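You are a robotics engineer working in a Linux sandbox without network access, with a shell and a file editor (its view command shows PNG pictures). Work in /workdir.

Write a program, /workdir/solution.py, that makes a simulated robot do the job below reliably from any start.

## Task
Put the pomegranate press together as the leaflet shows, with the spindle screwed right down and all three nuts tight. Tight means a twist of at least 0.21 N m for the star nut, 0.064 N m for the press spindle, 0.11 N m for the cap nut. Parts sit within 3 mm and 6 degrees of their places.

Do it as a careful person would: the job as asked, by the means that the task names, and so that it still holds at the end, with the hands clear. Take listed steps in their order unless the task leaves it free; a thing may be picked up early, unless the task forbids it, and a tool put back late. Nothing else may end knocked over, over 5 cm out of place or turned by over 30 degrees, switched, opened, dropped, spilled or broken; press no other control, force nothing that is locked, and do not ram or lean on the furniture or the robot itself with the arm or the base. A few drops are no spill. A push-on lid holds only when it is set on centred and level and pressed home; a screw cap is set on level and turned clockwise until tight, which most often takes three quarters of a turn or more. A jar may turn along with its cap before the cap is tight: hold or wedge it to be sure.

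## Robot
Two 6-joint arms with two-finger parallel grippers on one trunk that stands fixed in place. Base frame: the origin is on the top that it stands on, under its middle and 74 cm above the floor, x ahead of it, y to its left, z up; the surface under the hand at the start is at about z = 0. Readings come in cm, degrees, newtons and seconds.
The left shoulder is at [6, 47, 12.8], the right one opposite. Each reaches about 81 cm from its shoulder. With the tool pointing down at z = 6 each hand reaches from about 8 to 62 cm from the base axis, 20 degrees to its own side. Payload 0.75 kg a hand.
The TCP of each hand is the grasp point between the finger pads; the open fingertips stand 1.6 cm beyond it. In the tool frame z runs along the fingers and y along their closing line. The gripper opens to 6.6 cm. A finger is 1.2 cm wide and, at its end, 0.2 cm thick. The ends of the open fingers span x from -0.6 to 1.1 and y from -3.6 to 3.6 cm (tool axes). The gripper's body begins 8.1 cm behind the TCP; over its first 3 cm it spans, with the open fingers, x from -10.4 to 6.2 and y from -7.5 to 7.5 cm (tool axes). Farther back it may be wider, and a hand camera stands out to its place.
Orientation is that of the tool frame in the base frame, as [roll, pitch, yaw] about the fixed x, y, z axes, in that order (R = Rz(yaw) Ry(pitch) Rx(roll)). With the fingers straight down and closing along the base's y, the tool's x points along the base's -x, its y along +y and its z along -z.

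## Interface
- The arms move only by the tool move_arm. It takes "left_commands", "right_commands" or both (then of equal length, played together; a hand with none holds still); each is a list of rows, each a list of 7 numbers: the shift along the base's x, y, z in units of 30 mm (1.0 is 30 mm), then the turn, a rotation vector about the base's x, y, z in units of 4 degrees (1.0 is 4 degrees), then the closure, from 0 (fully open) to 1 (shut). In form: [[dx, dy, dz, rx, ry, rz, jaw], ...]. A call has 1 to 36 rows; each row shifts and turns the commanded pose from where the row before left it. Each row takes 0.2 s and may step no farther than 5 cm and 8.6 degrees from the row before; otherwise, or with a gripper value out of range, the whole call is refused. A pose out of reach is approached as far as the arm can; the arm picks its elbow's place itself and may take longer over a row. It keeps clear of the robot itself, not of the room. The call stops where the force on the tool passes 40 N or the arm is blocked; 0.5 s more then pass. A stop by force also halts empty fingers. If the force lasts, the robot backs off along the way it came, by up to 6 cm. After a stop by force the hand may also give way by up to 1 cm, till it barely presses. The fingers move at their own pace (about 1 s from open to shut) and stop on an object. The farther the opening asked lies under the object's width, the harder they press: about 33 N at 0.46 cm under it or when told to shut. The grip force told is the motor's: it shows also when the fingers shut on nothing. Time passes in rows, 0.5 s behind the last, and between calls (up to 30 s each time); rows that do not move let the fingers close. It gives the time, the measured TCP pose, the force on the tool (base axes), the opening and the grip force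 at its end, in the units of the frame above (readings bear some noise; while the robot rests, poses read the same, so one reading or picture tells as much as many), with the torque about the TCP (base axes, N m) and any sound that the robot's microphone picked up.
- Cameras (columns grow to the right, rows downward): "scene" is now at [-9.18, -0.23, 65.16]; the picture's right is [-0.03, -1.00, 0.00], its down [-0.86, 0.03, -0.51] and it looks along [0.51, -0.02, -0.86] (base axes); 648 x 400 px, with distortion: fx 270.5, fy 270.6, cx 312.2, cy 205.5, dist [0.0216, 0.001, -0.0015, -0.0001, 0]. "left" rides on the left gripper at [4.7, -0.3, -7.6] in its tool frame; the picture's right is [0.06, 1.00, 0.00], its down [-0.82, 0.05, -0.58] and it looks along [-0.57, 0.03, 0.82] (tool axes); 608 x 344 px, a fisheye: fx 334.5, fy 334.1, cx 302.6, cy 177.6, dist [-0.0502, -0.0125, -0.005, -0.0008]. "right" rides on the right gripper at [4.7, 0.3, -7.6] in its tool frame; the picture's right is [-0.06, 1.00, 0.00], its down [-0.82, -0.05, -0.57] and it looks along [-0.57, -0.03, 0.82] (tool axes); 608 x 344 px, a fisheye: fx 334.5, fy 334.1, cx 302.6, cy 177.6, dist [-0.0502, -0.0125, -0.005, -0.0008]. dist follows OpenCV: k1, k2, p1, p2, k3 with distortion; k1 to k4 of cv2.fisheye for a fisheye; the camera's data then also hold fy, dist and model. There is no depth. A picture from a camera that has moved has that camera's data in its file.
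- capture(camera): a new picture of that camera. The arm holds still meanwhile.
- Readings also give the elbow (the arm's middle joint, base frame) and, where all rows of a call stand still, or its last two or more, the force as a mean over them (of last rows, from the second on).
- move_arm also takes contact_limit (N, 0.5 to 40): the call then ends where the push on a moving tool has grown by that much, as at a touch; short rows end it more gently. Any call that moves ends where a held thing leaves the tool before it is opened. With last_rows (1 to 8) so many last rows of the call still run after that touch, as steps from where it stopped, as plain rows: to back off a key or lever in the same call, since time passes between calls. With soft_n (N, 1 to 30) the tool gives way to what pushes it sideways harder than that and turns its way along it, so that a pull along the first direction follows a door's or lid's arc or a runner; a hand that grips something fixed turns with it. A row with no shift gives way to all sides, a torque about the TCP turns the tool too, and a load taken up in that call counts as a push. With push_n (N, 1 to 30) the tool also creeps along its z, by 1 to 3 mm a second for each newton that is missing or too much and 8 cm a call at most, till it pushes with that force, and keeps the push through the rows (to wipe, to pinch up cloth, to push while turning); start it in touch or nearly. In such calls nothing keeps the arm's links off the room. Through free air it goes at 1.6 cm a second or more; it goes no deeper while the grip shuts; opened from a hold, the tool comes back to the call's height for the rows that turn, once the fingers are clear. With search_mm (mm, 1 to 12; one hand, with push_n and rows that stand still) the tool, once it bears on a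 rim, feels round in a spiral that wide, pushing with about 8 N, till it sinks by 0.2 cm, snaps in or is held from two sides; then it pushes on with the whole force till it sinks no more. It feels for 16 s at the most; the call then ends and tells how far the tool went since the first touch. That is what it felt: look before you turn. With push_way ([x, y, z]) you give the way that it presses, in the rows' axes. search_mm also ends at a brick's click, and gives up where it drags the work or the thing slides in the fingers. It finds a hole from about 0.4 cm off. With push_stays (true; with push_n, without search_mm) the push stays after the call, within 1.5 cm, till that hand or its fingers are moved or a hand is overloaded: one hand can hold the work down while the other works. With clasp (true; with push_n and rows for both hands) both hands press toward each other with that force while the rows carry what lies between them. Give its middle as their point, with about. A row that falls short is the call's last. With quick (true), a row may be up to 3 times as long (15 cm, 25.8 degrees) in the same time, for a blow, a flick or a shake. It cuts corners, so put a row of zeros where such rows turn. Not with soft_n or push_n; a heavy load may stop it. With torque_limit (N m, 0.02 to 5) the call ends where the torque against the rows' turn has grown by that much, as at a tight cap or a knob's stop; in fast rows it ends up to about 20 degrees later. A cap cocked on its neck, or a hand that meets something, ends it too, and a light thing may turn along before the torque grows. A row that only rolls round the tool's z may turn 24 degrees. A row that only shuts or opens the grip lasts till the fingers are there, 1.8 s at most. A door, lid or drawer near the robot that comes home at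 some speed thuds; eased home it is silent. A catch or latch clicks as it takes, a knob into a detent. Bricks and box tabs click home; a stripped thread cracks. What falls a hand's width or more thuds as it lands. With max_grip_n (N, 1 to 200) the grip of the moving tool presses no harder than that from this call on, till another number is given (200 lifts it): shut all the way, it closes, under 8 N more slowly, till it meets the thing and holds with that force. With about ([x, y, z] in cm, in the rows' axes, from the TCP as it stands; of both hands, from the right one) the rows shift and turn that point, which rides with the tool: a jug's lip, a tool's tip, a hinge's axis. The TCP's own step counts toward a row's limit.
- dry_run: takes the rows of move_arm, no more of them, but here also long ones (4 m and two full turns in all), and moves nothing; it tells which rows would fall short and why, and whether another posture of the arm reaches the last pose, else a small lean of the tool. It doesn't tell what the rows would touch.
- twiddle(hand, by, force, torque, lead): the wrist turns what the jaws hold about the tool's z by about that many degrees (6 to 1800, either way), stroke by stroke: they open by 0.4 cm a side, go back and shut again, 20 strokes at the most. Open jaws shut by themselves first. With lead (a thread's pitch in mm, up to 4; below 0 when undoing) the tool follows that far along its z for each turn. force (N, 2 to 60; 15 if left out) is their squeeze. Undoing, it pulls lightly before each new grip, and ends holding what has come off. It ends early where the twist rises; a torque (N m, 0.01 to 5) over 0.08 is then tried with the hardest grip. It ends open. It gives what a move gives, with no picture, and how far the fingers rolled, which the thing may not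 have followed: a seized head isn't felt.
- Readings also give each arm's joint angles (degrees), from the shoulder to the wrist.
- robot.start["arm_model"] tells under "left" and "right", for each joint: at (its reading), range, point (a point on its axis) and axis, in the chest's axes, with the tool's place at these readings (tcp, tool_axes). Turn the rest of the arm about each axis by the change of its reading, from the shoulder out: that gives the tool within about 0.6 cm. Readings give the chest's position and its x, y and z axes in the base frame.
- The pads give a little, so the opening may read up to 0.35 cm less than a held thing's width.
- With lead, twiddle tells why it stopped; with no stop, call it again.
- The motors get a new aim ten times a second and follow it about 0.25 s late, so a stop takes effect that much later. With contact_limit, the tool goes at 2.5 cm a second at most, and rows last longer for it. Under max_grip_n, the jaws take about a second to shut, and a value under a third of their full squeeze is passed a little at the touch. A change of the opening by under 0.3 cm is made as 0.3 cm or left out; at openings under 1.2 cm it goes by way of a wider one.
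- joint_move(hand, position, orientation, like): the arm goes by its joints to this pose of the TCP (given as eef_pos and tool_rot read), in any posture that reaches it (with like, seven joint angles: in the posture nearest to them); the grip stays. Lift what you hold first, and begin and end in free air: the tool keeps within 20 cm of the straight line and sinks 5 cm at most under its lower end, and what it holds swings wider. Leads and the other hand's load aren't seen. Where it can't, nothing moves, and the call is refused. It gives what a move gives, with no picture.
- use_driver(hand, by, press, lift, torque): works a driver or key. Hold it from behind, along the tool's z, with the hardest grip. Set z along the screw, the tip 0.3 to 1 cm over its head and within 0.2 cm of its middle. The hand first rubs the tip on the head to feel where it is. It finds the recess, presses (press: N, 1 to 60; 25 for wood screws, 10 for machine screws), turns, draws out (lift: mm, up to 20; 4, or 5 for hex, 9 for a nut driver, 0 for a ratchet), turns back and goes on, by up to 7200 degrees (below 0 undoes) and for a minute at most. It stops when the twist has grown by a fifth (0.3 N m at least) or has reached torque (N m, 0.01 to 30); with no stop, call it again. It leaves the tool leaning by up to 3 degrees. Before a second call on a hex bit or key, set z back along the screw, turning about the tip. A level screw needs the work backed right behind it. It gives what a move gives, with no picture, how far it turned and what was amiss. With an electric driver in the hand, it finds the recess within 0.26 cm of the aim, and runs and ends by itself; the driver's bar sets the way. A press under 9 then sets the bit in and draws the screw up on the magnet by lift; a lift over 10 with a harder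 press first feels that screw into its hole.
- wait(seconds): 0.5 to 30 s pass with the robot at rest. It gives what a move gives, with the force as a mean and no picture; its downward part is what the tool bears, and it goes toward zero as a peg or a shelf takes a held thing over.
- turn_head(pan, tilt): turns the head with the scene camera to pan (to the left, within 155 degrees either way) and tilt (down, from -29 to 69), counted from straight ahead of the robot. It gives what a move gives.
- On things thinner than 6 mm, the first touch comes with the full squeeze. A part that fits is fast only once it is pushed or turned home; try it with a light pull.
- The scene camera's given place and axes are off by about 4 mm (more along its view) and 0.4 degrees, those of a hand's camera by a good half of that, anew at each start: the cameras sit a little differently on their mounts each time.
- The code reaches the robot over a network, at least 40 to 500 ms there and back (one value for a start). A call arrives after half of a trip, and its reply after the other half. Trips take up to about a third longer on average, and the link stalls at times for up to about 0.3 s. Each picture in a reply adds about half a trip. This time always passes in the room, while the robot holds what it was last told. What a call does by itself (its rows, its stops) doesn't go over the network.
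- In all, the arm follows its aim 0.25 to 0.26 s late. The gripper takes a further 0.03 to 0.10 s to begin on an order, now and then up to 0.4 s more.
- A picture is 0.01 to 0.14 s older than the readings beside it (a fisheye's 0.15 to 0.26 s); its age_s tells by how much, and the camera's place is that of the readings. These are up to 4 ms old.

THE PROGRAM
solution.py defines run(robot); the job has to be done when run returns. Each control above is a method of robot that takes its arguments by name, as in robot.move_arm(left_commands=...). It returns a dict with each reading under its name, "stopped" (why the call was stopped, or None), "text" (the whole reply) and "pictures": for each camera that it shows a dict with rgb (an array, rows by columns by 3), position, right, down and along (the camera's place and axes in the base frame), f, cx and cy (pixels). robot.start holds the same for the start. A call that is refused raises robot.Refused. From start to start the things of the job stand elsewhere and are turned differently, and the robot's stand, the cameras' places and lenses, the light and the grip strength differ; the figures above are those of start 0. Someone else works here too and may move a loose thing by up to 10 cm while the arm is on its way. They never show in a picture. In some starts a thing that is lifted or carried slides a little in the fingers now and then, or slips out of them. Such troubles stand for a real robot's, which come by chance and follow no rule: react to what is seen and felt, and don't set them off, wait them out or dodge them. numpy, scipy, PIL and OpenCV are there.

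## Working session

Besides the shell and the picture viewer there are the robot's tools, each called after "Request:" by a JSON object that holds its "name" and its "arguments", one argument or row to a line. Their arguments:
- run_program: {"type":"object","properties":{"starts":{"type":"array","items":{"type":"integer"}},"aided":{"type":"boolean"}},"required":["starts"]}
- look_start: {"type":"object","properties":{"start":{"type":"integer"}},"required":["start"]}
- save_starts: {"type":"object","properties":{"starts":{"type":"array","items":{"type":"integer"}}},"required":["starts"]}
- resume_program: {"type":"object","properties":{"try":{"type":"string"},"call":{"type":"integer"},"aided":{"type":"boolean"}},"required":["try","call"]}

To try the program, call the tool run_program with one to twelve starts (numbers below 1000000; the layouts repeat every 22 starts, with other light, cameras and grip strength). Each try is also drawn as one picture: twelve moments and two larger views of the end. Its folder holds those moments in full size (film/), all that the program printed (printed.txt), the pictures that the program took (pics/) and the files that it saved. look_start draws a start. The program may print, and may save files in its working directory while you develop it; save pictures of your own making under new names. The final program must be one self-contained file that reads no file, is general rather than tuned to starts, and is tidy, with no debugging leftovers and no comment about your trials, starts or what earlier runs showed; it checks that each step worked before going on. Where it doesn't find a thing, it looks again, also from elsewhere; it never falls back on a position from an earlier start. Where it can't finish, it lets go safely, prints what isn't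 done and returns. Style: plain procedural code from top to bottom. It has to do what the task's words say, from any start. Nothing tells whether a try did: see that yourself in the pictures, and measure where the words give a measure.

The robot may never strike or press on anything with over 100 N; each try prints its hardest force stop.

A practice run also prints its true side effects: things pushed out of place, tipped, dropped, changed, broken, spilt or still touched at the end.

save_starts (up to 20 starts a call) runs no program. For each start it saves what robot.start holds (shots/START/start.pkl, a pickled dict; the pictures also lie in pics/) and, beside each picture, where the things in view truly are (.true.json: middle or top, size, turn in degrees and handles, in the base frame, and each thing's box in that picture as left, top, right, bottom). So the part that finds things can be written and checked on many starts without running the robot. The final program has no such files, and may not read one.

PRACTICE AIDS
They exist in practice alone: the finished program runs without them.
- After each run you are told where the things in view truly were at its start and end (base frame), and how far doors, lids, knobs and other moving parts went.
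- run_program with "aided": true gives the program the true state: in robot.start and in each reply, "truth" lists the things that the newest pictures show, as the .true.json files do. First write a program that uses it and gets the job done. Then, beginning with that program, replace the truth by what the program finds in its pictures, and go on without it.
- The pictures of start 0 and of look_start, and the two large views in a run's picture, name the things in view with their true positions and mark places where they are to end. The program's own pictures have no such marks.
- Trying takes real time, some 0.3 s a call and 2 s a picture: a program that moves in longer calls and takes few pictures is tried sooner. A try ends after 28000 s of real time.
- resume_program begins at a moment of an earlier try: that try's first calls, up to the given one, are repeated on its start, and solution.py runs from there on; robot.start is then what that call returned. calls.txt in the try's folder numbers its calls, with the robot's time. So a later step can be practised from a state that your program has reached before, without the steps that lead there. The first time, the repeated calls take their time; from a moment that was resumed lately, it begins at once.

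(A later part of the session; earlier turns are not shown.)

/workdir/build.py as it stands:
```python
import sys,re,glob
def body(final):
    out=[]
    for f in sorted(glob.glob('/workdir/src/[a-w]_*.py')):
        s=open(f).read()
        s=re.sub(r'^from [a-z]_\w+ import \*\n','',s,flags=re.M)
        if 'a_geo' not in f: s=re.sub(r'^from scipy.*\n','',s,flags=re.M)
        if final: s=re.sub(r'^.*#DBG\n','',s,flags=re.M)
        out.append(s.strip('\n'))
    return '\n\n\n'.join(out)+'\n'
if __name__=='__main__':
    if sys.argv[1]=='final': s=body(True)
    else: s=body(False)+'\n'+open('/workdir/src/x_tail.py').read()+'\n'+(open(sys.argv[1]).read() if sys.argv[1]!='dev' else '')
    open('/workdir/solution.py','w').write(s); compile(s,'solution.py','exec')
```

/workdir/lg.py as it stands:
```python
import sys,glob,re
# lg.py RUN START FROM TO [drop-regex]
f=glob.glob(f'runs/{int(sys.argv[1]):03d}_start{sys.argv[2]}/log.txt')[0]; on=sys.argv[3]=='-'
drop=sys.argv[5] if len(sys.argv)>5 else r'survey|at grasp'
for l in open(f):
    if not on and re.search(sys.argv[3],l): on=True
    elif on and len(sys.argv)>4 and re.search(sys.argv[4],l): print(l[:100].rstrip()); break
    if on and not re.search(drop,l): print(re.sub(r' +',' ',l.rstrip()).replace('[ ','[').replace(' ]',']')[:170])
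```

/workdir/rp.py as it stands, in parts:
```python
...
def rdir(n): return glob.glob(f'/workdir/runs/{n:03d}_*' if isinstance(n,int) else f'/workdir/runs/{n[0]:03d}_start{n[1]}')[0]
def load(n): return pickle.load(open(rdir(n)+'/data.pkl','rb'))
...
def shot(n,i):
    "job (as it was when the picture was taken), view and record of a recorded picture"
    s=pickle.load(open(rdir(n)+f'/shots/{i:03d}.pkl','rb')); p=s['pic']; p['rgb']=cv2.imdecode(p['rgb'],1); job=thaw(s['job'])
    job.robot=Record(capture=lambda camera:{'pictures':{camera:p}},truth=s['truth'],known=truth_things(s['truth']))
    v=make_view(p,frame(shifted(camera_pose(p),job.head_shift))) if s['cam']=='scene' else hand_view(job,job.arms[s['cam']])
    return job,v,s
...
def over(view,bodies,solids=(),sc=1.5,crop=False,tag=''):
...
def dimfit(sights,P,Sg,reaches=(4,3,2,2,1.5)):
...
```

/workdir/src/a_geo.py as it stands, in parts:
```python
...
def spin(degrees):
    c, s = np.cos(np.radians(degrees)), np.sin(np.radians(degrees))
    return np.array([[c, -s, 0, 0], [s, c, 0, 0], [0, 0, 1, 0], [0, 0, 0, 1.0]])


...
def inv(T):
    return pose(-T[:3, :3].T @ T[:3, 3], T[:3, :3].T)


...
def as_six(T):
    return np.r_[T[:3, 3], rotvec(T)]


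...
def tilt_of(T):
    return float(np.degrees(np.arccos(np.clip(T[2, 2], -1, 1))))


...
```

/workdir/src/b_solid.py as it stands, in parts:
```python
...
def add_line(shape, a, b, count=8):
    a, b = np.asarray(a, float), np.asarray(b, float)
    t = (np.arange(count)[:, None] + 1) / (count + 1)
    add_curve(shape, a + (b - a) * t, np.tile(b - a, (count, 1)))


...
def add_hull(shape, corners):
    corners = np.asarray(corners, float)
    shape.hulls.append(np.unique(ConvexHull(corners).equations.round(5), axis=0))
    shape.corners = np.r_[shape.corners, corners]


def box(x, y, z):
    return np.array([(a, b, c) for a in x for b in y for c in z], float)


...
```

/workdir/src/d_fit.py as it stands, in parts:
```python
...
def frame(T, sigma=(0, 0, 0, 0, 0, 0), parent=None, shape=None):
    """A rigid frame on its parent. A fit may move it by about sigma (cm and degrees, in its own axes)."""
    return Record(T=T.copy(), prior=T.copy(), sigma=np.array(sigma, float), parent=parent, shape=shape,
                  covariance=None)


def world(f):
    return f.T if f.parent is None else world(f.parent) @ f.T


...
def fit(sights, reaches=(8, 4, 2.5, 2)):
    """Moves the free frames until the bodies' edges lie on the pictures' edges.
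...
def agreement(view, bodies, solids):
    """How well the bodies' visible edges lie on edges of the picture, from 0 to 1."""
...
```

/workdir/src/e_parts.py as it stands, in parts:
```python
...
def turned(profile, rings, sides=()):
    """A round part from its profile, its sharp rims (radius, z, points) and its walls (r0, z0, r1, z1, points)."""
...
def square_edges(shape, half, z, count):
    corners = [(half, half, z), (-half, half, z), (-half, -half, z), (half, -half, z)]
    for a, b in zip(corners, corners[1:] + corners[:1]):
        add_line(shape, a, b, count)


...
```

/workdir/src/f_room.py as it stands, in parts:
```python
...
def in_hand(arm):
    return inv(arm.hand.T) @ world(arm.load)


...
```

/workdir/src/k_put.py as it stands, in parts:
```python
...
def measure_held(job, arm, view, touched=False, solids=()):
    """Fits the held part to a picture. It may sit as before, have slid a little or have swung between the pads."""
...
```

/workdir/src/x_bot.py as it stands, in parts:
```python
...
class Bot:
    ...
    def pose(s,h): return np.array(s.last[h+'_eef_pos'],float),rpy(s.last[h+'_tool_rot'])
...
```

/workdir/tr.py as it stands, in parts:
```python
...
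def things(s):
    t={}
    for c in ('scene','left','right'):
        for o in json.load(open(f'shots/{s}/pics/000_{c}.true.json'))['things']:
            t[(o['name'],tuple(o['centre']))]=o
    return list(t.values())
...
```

```bash
cd /workdir; cat q8.py; python q8.py 2>&1 | cut -c1-260 | head -40
```

```text
import re,glob,collections,sys
S=collections.defaultdict(list)
for f in sorted(glob.glob('runs/027_start*/log.txt')):
    blocks=re.split(r'== (.*?) call.*\n',open(f).read())
    for txt,name in zip(blocks[0::2],blocks[1::2]):
        k=name.split()[0]; seq=[]
        for l in txt.split('\n'):
            m=re.match(r'\s+down (\S+) (\S+) (\S+)',l)
            if 'line up' in l: seq.append('|')
            if m: seq.append(tuple(map(float,m.groups())))
        s=''; 
        for i,e in enumerate(seq):
            if e=='|': s+='|'; continue
            h,r,got=e
            if seq[i-1]=='|': s+=f'{got-h:.2f}'
            elif r>0.2: s+=('a' if h==[x for x in seq if x!='|'][0][0] else 'b' if r and abs(h-[x for x in seq if x!='|'][0][0])<1.7 else 'c')
        if s: S[k].append(s)
for k,v in S.items(): print(k,' '.join(v))
catcher |-0.10 |0.02 |0.09 |0.00 |-0.12 |-0.05 |0.02b |0.10 |0.15
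cup |0.42 |0.35 |0.33 |0.28 |0.29 |0.44 |0.27 |0.28 |0.40
pan |0.46a|0.53aa |0.15|0.02 |0.12 |-0.05 |0.05 |0.01 |0.35a|0.67aa|0.83aaa|0.65abccccc|0.67a|0.64a|0.66a |0.22bb
disc |-0.04 |0.03 |-0.15 |-0.12 |-0.09 |0.14 |0.01 |-0.11
basket |-0.14 |-0.07 |-0.23 |-0.06 |-0.03 |-0.15 |-0.16 |0.11
plunger |-0.10 |-0.13 |0.38abc |-0.04 |-0.43 |-0.06 |0.22 |0.13
tube |-0.03 |0.56a |0.05ccc |-0.11 |-0.31 |0.04 |-0.41 |-0.01 |0.15 |-0.04 |-0.20 |0.15 |0.12cccccc |0.16 |0.52acccccccccc |0.14cccc
bar |-0.11 |-0.06 |0.04bb |0.63aabbb |0.16 |0.71aabbb |0.36a|-0.25 |0.00
washer |0.01 |-0.04 |-0.02||0.34a |0.19 |0.08 |-0.14 |-0.18 |0.03 |-0.14 |0.14 |0.55a |0.04
star |0.25 |0.29 |0.16 |0.29 |0.23 |0.19 |0.19 |0.25 |0.67aa |0.74aa |0.24 |0.63a
spindle |-0.05 |-0.15 |0.74aaa |-0.18 |-0.07
grip |0.12 |-0.01 |-0.05c |0.31 |0.12
cap |0.28 |0.30 |0.23 |0.34a |0.66a
```

```bash
cd /workdir && python lg.py 30 132 '== star 2' 'Trouble' 'survey|at grasp|look' | cut -c1-140; python lg.py 30 134 '== star 2' 'Trouble' 'survey|at grasp|look'| cut -c1-140
```

```text
== star 2 call 690 shot 136 t=1589.0
 grasp -9
 handover right 2.06 (1.13, array([13., -17.]))
 rack 0.38 [-0.03 -0.34 0.03 -0.03 0.03 -1.39]
 spindle 0.83 [45.63 -39.03 1.3] -89
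 gap 1.09 27.3
 held 0.26 24 [-0.03 -0.02 -0.03 -0.02 -0.2 0.62]
 spindle 0.9 [12.92 -13.16 1.3] 91
 gap 2.46 27.7
 held 0.28 24 [0.09 -0.01 0.03 -0.01 14.24 -0.1]
 line up 0.4 [0.39 -0.01 0.93 -0.01 14.24 -0.1]
 held 0.27 24 [0. 0. -0. -0. -0.04 0.]
 est-true (mid) [-0.07 0.09 -0.17] tilt 0.8 13.0 yaw
 down 3.0 0.13 3.65 [-0.12 -0.16] [-2.1, -1.5, 6.4]
 held 0.24 24 [0.01 -0. 0. -0.03 -0.17 0.12]
 line up 0.34 [0.39 -0.01 0.93 -0.03 14.04 0.02]
 held 0.26 2 [0.02 0. -0. -0.07 -0.06 -0.04]
 est-true (mid) [0.01 0.08 -0.21] tilt 0.4 15.0 yaw
 down 3.0 0.13 3.63 [-0.06 -0.28] [-3.4, -2.2, 4.1]
 held 0.24 24 [0.01 -0. 0.01 -0.09 -0.06 -0.]
 line up 0.36 [0.43 -0.01 0.92 -0.2 13.92 -0.]
 held 0.26 2 [-0. 0. -0. -0.01 -0.05 0.01]
 est-true (mid) [0.01 0.02 -0.23] tilt 0.1 17.0 yaw
 down 3.0 0.13 3.59 [-0.1 -0.12] [-2.2, -2.2, 2.7]
 held 0.24 29 [-0. 0. -0. -0.02 -0.05 0.06]
 line up 0.36 [0.43 -0.01 0.92 -0.21 13.82 0.07]
 held 0.24 24 [-0.01 -0. 0.03 -0.07 0.17 -0.06]
 est-true (mid) [0.05 0.05 -0.2] tilt 0.4 17.0 yaw
 down 3.0 0.13 3.58 [-0.08 -0.25] [-1.4, -2.7, 4.2]
 held 0.23 29 [0. -0. 0.02 -0.1 0.05 -0.09]
 line up 0.48 [0.43 -0.01 0.97 -0.4 14.03 -0.06]
 held 0.25 24 [-0.02 -0. 0.01 -0.08 -0.06 -0.18]
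 est-true (mid) [-0.04 0.04 -0.2] tilt 0.2 18.0 yaw
 down 3.0 0.13 3.54 [-0.05 -0.19] [-0.3, -1.8, 3.6]
 held 0.22 29 [0. 0. 0. -0.03 0.04 0.13]
 line up 0.49 [0.42 -0.01 0.99 -0.51 14.01 -0.09]
 held 0.23 29 [-0.02 -0. 0.01 -0.07 -0.09 -0.11]
 est-true (mid) [0.08 0.1 -0.18] tilt 0.6 19.0 yaw
 down 3.0 0.13 3.56 [-0.09 -0.18] [-2.5, -2.4, 2.0]
 held 0.23 29 [0.02 0. -0.01 -0.07 0.07 -0.08]
 line up 0.35 [0.41 -0.01 0.98 -0.68 13.99 -0.27]
 held 0.24 29 [-0.01 0. 0. -0.09 -0.16 -0.]
 est-true (mid) [0.03 0.05 -0.23] tilt 0.1 18.0 yaw
 down 3.0 0.13 3.55 [-0.02 -0.12] [-3.2, -1.5, 2.6]
 held 0.24 24 [0. -0. 0.01 -0.1 -0.32 -0.05]
 line up 0.42 [0.41 -0.01 1. -0.87 13.51 -0.3]
 held 0.24 29 [-0. -0.01 0.02 -0.09 0.18 -0.18]
 est-true (mid) [-0.13 0.12 -0.22] tilt 0.4 18.0 yaw
 down 3.0 0.13 3.51 [-0.01 -0.18] [-2.1, -1.3, 4.6]
Trouble: the spindle does not go into its place.
== star 2 call 647 shot 120 t=1486.3
 grasp 1.78
 rack 0.39 [0.02 -0.4 0.1 -0.09 -0.42 1.74]
 spindle 0.78 [48.7 -46.27 1.3] 163
 gap 2.48 33.1
 held 0.35 25 [0.15 -0. -0.33 -1.16 4.08 0.72]
 line up 0.44 [0.45 -0. 0.57 -1.16 4.08 0.72]
 held 0.34 24 [-0. 0. 0. -0.13 0.03 -0.01]
 est-true (mid) [0.04 -0.36 -0.18] tilt 0.8 4.0 yaw
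 down 3.0 0.13 3.66 [-0.13 0.01] [-4.6, -2.3, 10.7]
 held 0.36 2 [-0.01 -0.01 0.01 -0.09 0.4 -0.11]
 line up 0.42 [0.44 -0.01 0.58 -1.38 4.5 0.61]
 held 0.36 2 [0. 0.01 -0. -0.18 0.1 -0.19]
 est-true (mid) [-0.02 -0.33 -0.18] tilt 0.6 4.0 yaw
 down 3.0 0.13 3.66 [-0.17 -0.1] [-2.3, -3.5, 8.3]
 held 0.35 2 [-0.03 -0.01 0.02 -0.13 0.27 0.13]
 line up 0.43 [0.42 -0.01 0.6 -1.7 4.87 0.56]
 held 0.34 2 [-0. 0. 0. -0.03 0.05 -0.06]
 est-true (mid) [0.03 -0.33 -0.22] tilt 0.5 4.0 yaw
 down 3.0 0.13 3.65 [-0.25 -0.06] [-1.1, -1.6, 6.9]
 held 0.35 2 [-0.01 -0.01 0.02 -0.02 -0.03 -0.1]
 line up 0.4 [0.41 -0.01 0.62 -1.75 4.89 0.4]
 held 0.33 2 [-0.01 0.01 0.01 -0.25 -0.09 -0.09]
 est-true (mid) [-0. -0.35 -0.21] tilt 0.3 4.0 yaw
 down 3.0 0.13 3.7 [-0.23 -0.01] [0.0, -2.5, 9.1]
 held 0.35 2 [0.01 -0. -0.02 0.04 0.97 0.15]
 line up 0.4 [0.41 -0. 0.6 -1.97 5.77 0.46]
 held 0.35 2 [0.04 0. -0.04 -0.24 0.58 -0.07]
 est-true (mid) [0.04 -0.44 -0.2] tilt 0.8 4.0 yaw
 down 3.0 0.13 3.65 [-0.19 -0.03] [-3.8, -4.0, 9.5]
 held 0.37 2 [-0.02 0. -0. 0.05 0.83 0.08]
 line up 0.0 [0.43 0. 0.56 -2.16 7.18 0.46]
Trouble: the place of the spindle is not seen as it should be.
```

```bash
cd /workdir && cat > q12.py <<'EOF'
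exec(open('rp.py').read())
import io,contextlib
def first_lineups(n,kind):
    "shots in which the part is held above the base"
    out=[]
    for f in sorted(glob.glob(rdir(n)+'/shots/*.pkl')):
        s=pickle.load(open(f,'rb'))
        if s['cam']!='right' or s['job'] is None: continue
        j=pickle.loads(s['job']); a=j.arms['right']
        if a.load is not None and a.load.kind==kind and a.hand.T[2,3]>12: out.append(int(f[-7:-4]))
    return out
if __name__=='__main__':
  ims=[]
  for st in (132,134,133,142):
    n=(30,st); ids=first_lineups(n,'spindle'); print(st,ids)
    job,v,s=shot(n,ids[0]); arm=job.arms['right']; th=arm.load
    ims.append(over(v,[th],sc=2.2,crop=True,tag=f'{st} prior'))
    measure_held(job,arm,v); ims.append(over(v,[th],sc=2.2,crop=True,tag='fit'))
  H=max(i.shape[0] for i in ims); W=max(i.shape[1] for i in ims)
  ims=[cv2.copyMakeBorder(i,0,H-i.shape[0],0,W-i.shape[1],0) for i in ims]
  cv2.imwrite('v/o.png',np.vstack([np.hstack(ims[:4]),np.hstack(ims[4:])]))
EOF
python q12.py
```

```text
132 [144, 145, 146, 147, 148, 149, 150, 151, 152, 153, 154, 155, 156, 157, 158, 159, 160, 161, 162, 163, 164, 165, 166, 167, 173, 174, 175, 176, 177]
   held 0.28 24 [ 0.09 -0.01  0.03 -0.01 14.23 -0.1 ]
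134 [124, 125, 126, 127, 128, 129, 130, 131, 132, 133, 134, 135, 136, 137, 138, 139, 140, 146, 147, 148, 149, 150]
   held 0.35 25 [ 0.15 -0.   -0.33 -1.14  4.06  0.76]
133 [150, 151, 152, 153, 154]
   held 0.32 24 [ 0.01 -0.02  0.01  0.15  1.72 -0.79]
142 [146, 147, 148, 149, 150, 151, 152, 153, 154, 155, 156]
   held 0.29 24 [ 0.02  0.   -0.   -0.04  0.97 -0.56]
```

View /workdir/v/o.png

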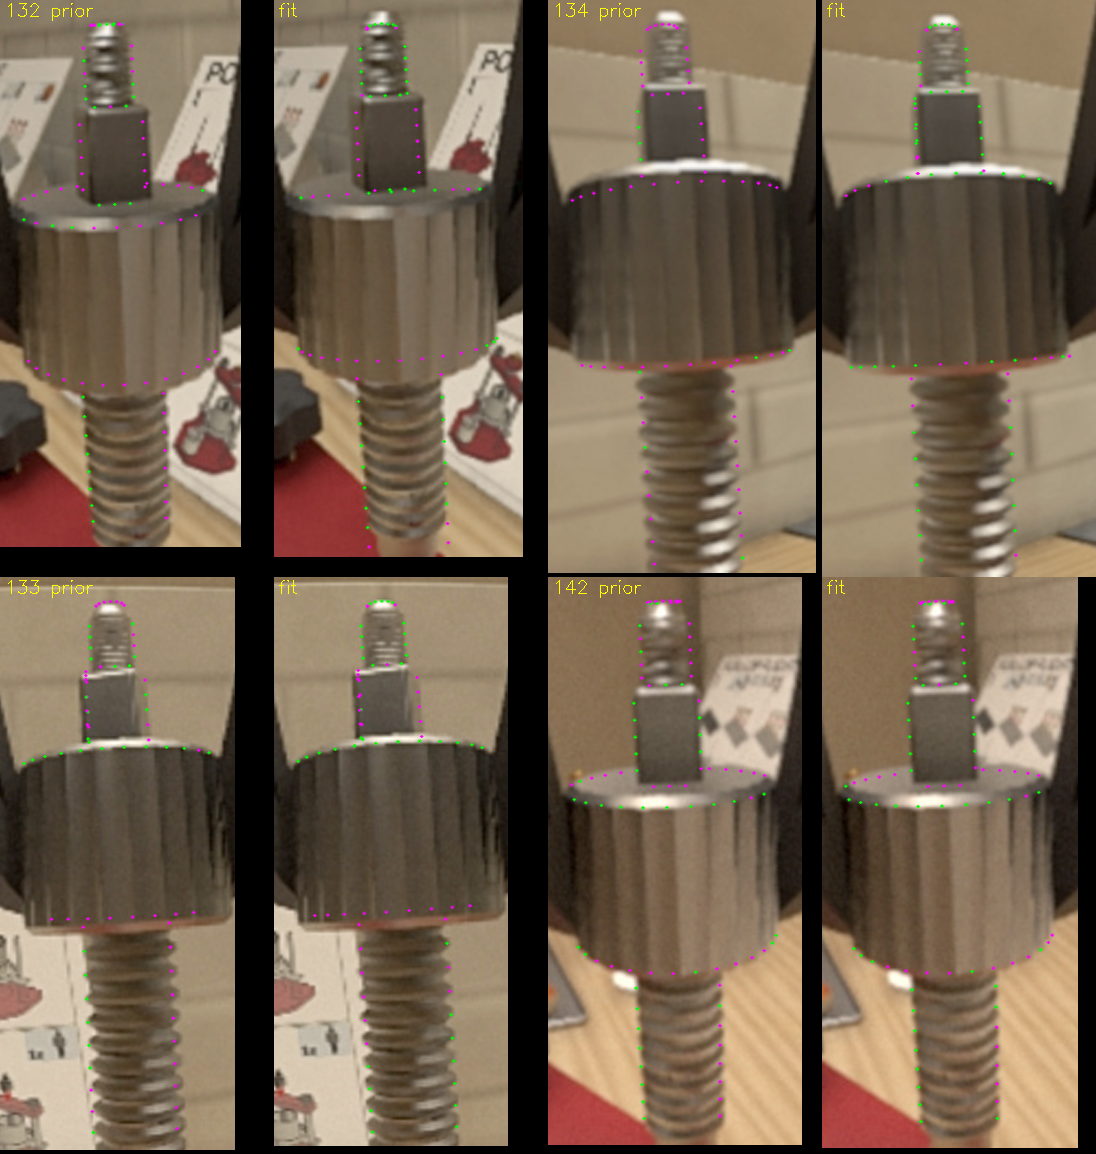

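```bash
cd /workdir && sed -n 1,117p src/b_solid.py | grep -n "^def \|\"\"\"" ; cat > q13.py <<'EOF'
exec(open('q12.py').read().split("if __name__")[0])
def make(P):
    shape = turned([(0, 0), (0.33, 0), (0.56, 0.7), (0.56, P['z0']), (P['rc'],P['z0']), (1.3, P['z1']), (1.3, P['z2']), (P['rc'],P['z3']), (0.3, P['z3']), (0.3, 8.1), (0, 8.2)],
                   [(0.33, 0, 10), (P['rc'],P['z0'],32),(1.31, P['z1'], 32), (1.31, P['z2'], 32),(P['rc'],P['z3'],32), (P['rt'], P['zt'], 14)],
                   [(0.33, 0, 0.52, 0.7, 3), (P['rs'], 0.8, P['rs'], 3.8, 10), (1.31, P['z1'], 1.31, P['z2'], 8), (P['rp'], 7.3, P['rp'], 8, 5)])
    h=P['h']
    add_hull(shape, box((-h+.01, h-.01), (-h+.01, h-.01), (6, P['zs']-.01)))
    for z in (P['z3'], P['zs']):
        square_edges(shape, h, z, 3)
    for x, y, _ in box((-h, h), (-h, h), (0,)):
        add_line(shape, (x, y, 6), (x, y, 7.2), 5)
    return shape
P=dict(z0=3.85,z1=3.97,z2=5.9,z3=6.02,rc=1.19,rt=.2,zt=8.2,rs=.56,rp=.3,h=.38,zs=7.2)
sights=[]
for d in sorted(glob.glob('runs/027_*')+glob.glob('runs/030_*')):
    n=(int(d[5:8]),int(d.split('start')[1])); ids=first_lineups(n,'spindle')
    if not ids: continue
    job,v,s=shot(n,ids[0]); arm=job.arms['right']; th=arm.load; H=in_hand(arm)
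    if not th.lying: continue
    hold=frame(H@pose((0,0,5)),(.08,.08,.4,1,.7,20),arm.hand); b=frame(pose((0,0,-5)),parent=hold,shape=make(P)); b.make=make
    best=(0,None); T0=hold.T
    for dz in (-.45,-.3,-.15,0,.15,.3,.45):
        for t in (0,22,45,-22):
            hold.prior=hold.T=T0@pose((0,0,dz))@spin(t); fit([(v,[b],[])],(3,2)); m=agreement(v,[b],[])*np.exp(-dz*dz)
            if m>best[0]: best=(m,hold.T,hold.prior)
    _,hold.T,hold.prior=best; print(n,round(best[0],2),as_six(inv(T0)@hold.T),round(agreement(v,[th],[]),2)); sights.append((v,[b],[]))
dimfit(sights,P,dict(z0=.1,z1=.1,z2=.1,z3=.1,rc=.05,rt=.03,zt=.1,rs=.03,rp=.02,h=.02,zs=.1),(3,2,2,1.5))
print([round(agreement(*s),2) for s in sights])
ims=[over(v,b,sc=1.8,crop=True) for v,b,_ in sights][:12]
H=max(i.shape[0] for i in ims); W=max(i.shape[1] for i in ims)
ims=[cv2.copyMakeBorder(i,0,H-i.shape[0],0,W-i.shape[1],0) for i in ims]; ims+=[ims[0]*0]*(12-len(ims))
cv2.imwrite('v/o.png',np.vstack([np.hstack(ims[:6]),np.hstack(ims[6:])]))
EOF
python q13.py
```

```text
5:def new_shape():
10:def add_curve(shape, points, tangents):
15:def add_ring(shape, radius, z, at=(0, 0), count=48):
20:def add_line(shape, a, b, count=8):
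26:def add_loop(shape, outline, z):
31:def add_side(shape, r0, z0, r1, z1, at=(0, 0), count=8):
32:    """A round wall, which shows as two outlines that depend on where it is seen from."""
36:def add_lathe(shape, profile, at=(0, 0)):
42:def add_hull(shape, corners):
48:def box(x, y, z):
52:def add_block(shape, x, y, z, counts=(8, 8), foot=False):
53:    """A box with the edges of its top, and of its foot if asked."""
63:def edges_seen_from(shape, eye):
64:    """Points and tangents of the shape's edges and outlines, in its own axes."""
81:def first_hit(shape, eye, rays):
82:    """How far along each ray (in lengths of that ray) the shape is first met; inf where it is missed."""
(27, 112) 0.35 [ 0.03  0.02  0.14 -0.13  0.24 11.79] 0.19
(27, 114) 0.35 [ 0.   -0.    0.04 -0.82  0.35 -4.91] 0.2
(27, 116) 0.35 [-0.04  0.01 -0.03 -0.03  0.34  7.07] 0.14
(27, 121) 0.12 [-0.04  0.02  0.03  0.   -0.07 -0.24] 0.1
(27, 124) 0.34 [ 0.06  0.   -0.03 -0.02  0.2  42.17] 0.22
(27, 129) 0.27 [ 0.01  0.    0.01  0.57 -0.31 -5.51] 0.16
(30, 132) 0.29 [-0.06 -0.    0.01  0.01  0.24 17.42] 0.19
(30, 133) 0.35 [  0.     0.    -0.05  -0.25   0.43 -16.47] 0.24
(30, 134) 0.32 [ 0.01 -0.02  0.17  0.88  0.19  0.25] 0.09
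(30, 136) 0.39 [ -0.04   0.    -0.01  -0.6    0.76 -10.2 ] 0.23
(30, 137) 0.33 [ 0.   -0.01  0.01  0.11  0.3  16.83] 0.26
(30, 138) 0.39 [  0.02  -0.01  -0.01   0.6   -0.3  -14.16] 0.24
(30, 139) 0.26 [ 0.06 -0.    0.01 -0.69  0.68 -8.51] 0.14
(30, 140) 0.32 [ 0.06  0.01  0.11 -0.05  0.29  2.65] 0.22
(30, 142) 0.35 [-0.03 -0.01  0.02 -0.23  0.52 -1.66] 0.25
(30, 144) 0.35 [-0.05 -0.    0.11  0.47 -0.26 43.73] 0.19
{'z0': '3.862~0.038', 'z1': '3.957~0.038', 'z2': '5.927~0.038', 'z3': '6.028~0.038', 'rc': '1.198~0.006', 'rt': '0.197~0.006', 'zt': '8.181~0.038', 'rs': '0.585~0.002', 'rp': '0.291~0.003', 'h': '0.390~0.002', 'zs': '7.174~0.038'}
[0.36, 0.45, 0.43, 0.13, 0.43, 0.28, 0.36, 0.35, 0.33, 0.47, 0.38, 0.4, 0.32, 0.33, 0.42, 0.38]
```

View /workdir/v/o.png

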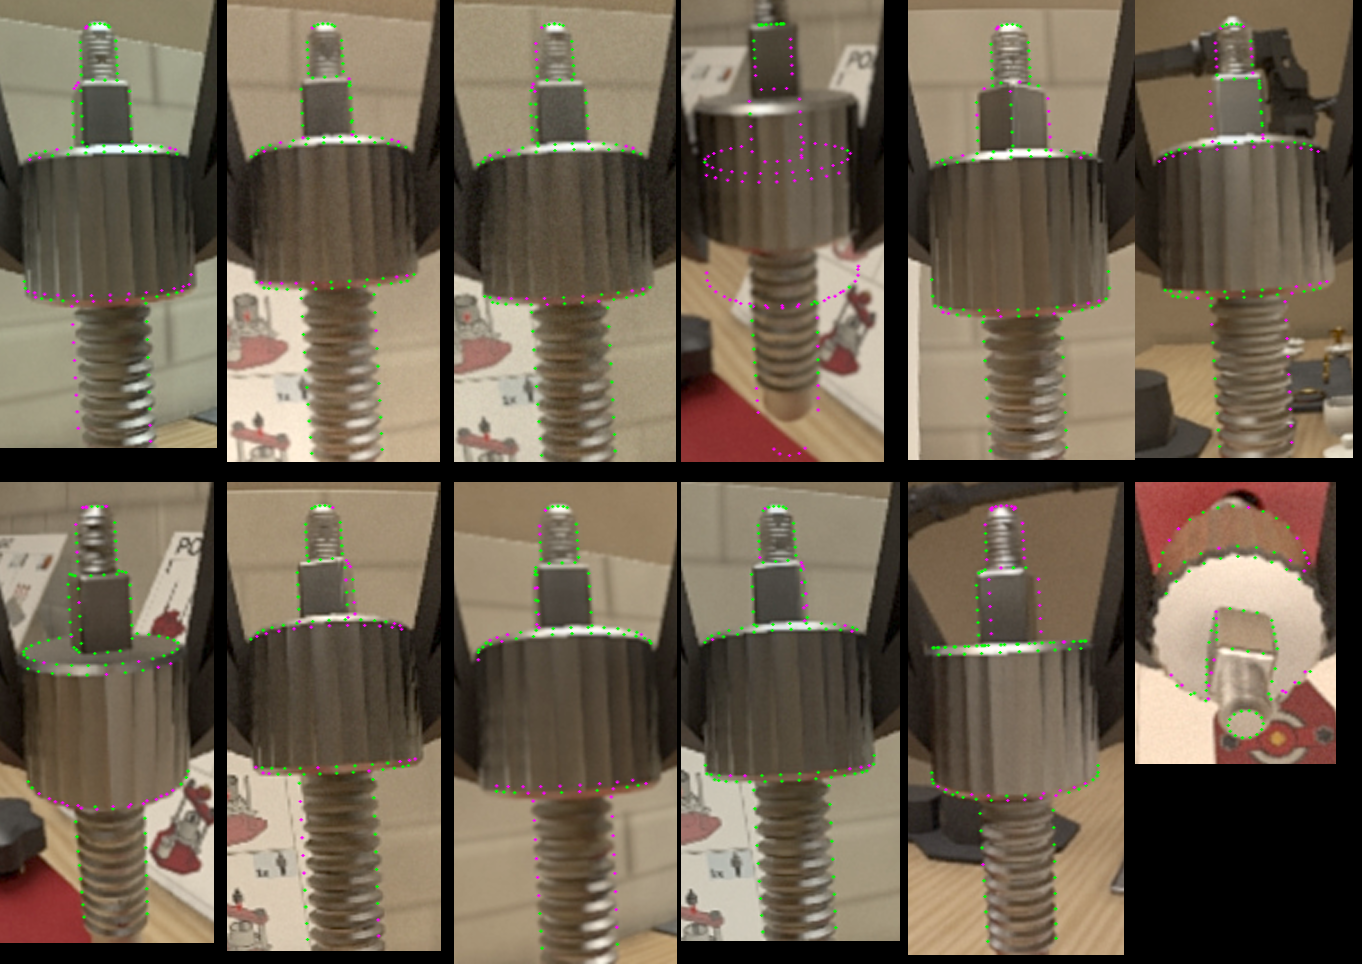

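```bash
cd /workdir && python lg.py 30 137 '== plunger' 'Trouble' 'survey' | cut -c1-140; python lg.py 30 142 '== spindle' 'Trouble' 'survey|at grasp|look' | cut -c1-140| awk 'NR<16 || /down|Trouble/'; python lg.py 30 132 '== spindle' 'Trouble' 'survey'| cut -c1-140; python lg.py 30 135 'slipped' 'not to be found' 'survey' | cut -c1-100 | head -40
```

```text
== plunger call 309 shot 74 t=724.0
 grasp 2.02
 look 0.31 0.9 [0.08 -0. -0.06] 0
 look 0.34 0.9 [0.07 0.04 -0.06] 0
 look 0.27 0.9 [0.02 0.04 0.07] 0
 at grasp [0.07 0.03 0.12] [-0.01 -0.01 -0.18 -0.11 0.26 0.22]
 gap 1.53 23.3
 held 0.37 12 [0.03 -0.01 0.05 0. -0.04 -0.17]
 line up 0.0 [0.33 -0.01 0.55 0. -0.04 -0.17]
Trouble: the place of the tube 1 is not seen as it should be.
== spindle call 842 shot 162 t=1836.8
 grasp 3.0
 gap 5.54 19.4
 held 0.39 48 [-0.02 -0.01 -0. 0.12 0.13 0.21]
 line up 0.41 [0.28 -0.01 1.25 0.12 0.13 0.21]
 held 0.37 48 [-0. -0. -0. -0.04 0.07 -0.04]
 est-true (mid) [-0.02 -0.12 0.08] tilt 0.2 0.0 yaw
 down 1.5 0.13 1.55 [-0.02 0.07] [-2.0, -3.9, 0.3]
 down 1.2 0 1.26 [0.01 0.01] [3.3, 7.9, 3.9]
 keying 1.21 1.15 -0.4 0.03
 keying 1.21 1.16 -0.3 0.01
 keying 1.21 1.15 -0.3 -0.0
 keying 1.21 1.14 -0.2 0.03
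 keying 1.21 1.13 -0.3 0.04
 keying 1.21 1.01 -0.4 -0.03
 down -0.3 0 1.12 [0.19 0.28] [2.7, 8.4, 6.4]
 down -0.3 0.22 1.05 [0.21 0.15] [-1.4, 0.0, 7.8]
 down -0.3 0.33 1.04 [0.18 0.14] [-2.0, 0.0, 6.9]
 down -0.3 0.45 1.06 [0.21 0.16] [0.8, 3.6, 10.4]
Trouble: the grip does not go over the square.
== spindle call 945 shot 183 t=2229.2
 grasp 1.42
 look 0.45 0.63 [-0.49 0.44 0.06] -28
 look 0.49 0.92 [0.08 0.02 -0.09] 0
 look 0.48 0.91 [-0.01 -0. -0.] 0
 at grasp [-0.18 -0.17 1.98] [-0.15 -0.07 -1.94 0.13 0.33 -0.44]
Trouble: the hand does not get to the grip.
Trouble: the spindle slipped out of the fingers.
 ? call 743 shot 149 t 1768.6 est [58.41 -18.32 0.] [([60.2, -26.5, 1.3], 90)]
 sweep ['spindle'] {}
 sweep ['spindle'] {'spindle': 0.25}
 spindle 0.46 [63.86 -30.82 1.3] 95
 spindle 0.47 [63.92 -30.76 1.3] 94
 sweep ['spindle'] {}
 sweep ['spindle'] {}
 sweep ['spindle'] {}
 sweep ['spindle'] {}
 sweep ['spindle'] {}
 sweep ['spindle'] {}
 sweep ['spindle'] {}
 sweep ['spindle'] {}
 sweep ['spindle'] {}
 sweep ['spindle'] {}
 sweep ['spindle'] {}
 sweep ['spindle'] {}
 sweep ['spindle'] {}
 sweep ['spindle'] {}
 sweep ['spindle'] {}
 sweep ['spindle'] {}
 sweep ['spindle'] {}
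 sweep ['spindle'] {}
 sweep ['spindle'] {}
 sweep ['spindle'] {}
 sweep ['spindle'] {}
 sweep ['spindle'] {}
 sweep ['spindle'] {}
 sweep ['spindle'] {}
 sweep ['spindle'] {}
 sweep ['spindle'] {}
Trouble: the spindle is not to be found.
```

```bash
cd /workdir && cat > q14.py <<'EOF'
exec(open('rp.py').read())
ims=[]
def add(n,i,bodies=lambda job:[],tag=''):
    job,v,s=shot(n,i); ims.append(over(v,bodies(job),sc=1.0,tag=f'{n} {i} {tag}')); return job,v,s
job,v,s=add((30,137),78,lambda j:[j.things['base']]); print(job.arms['right'].q, tilt_of(world(v.camera)))
add((30,132),186,lambda j:[j.things['grip']])
add((30,132),185,lambda j:[j.things['grip']])
for i in (151,152,153):
    job,v,s=add((30,135),i,lambda j:[j.things['spindle']]); print([(o['name'],o['centre'],o['yaw']) for o in s['truth'] if 'spindle' in o['name']],job.wall)
cv2.imwrite('v/o.png',np.vstack([np.hstack(ims[k:k+2]) for k in (0,2,4)]))
EOF
python q14.py; python lg.py 30 142 '== spindle' 'Trouble' 'survey|at grasp|look' | grep keying | awk '{printf "%s/%s ", $3,$5}'
```

```text
[ 59.05 -15.2   98.26   5.8   63.37  -6.73] 113.19476710846794
[('press spindle', [63.1, -30.5, 1.3], -178.0)] 74.75
[('press spindle', [63.1, -30.5, 1.3], -178.0)] 74.75
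[('press spindle', [63.1, -30.5, 1.3], -178.0)] 74.75
1.15/0.03 1.16/0.01 1.15/-0.0 1.14/0.03 1.13/0.04 1.01/-0.03 0.97/-0.02 0.95/0.02 0.95/0.03 0.96/0.03 1.05/0.01 1.13/0.01 1.16/0.06 1.16/0.03 1.2/0.02 1.16/0.03 1.15/0.04 1.17/-0.0 1.15/-0.0 1.16/0.04 1.16/0.02 1.12/0.04 1.16/0.01 1.16/-0.03 1.15/0.04 1.16/0.05 1.17/0.04 
```

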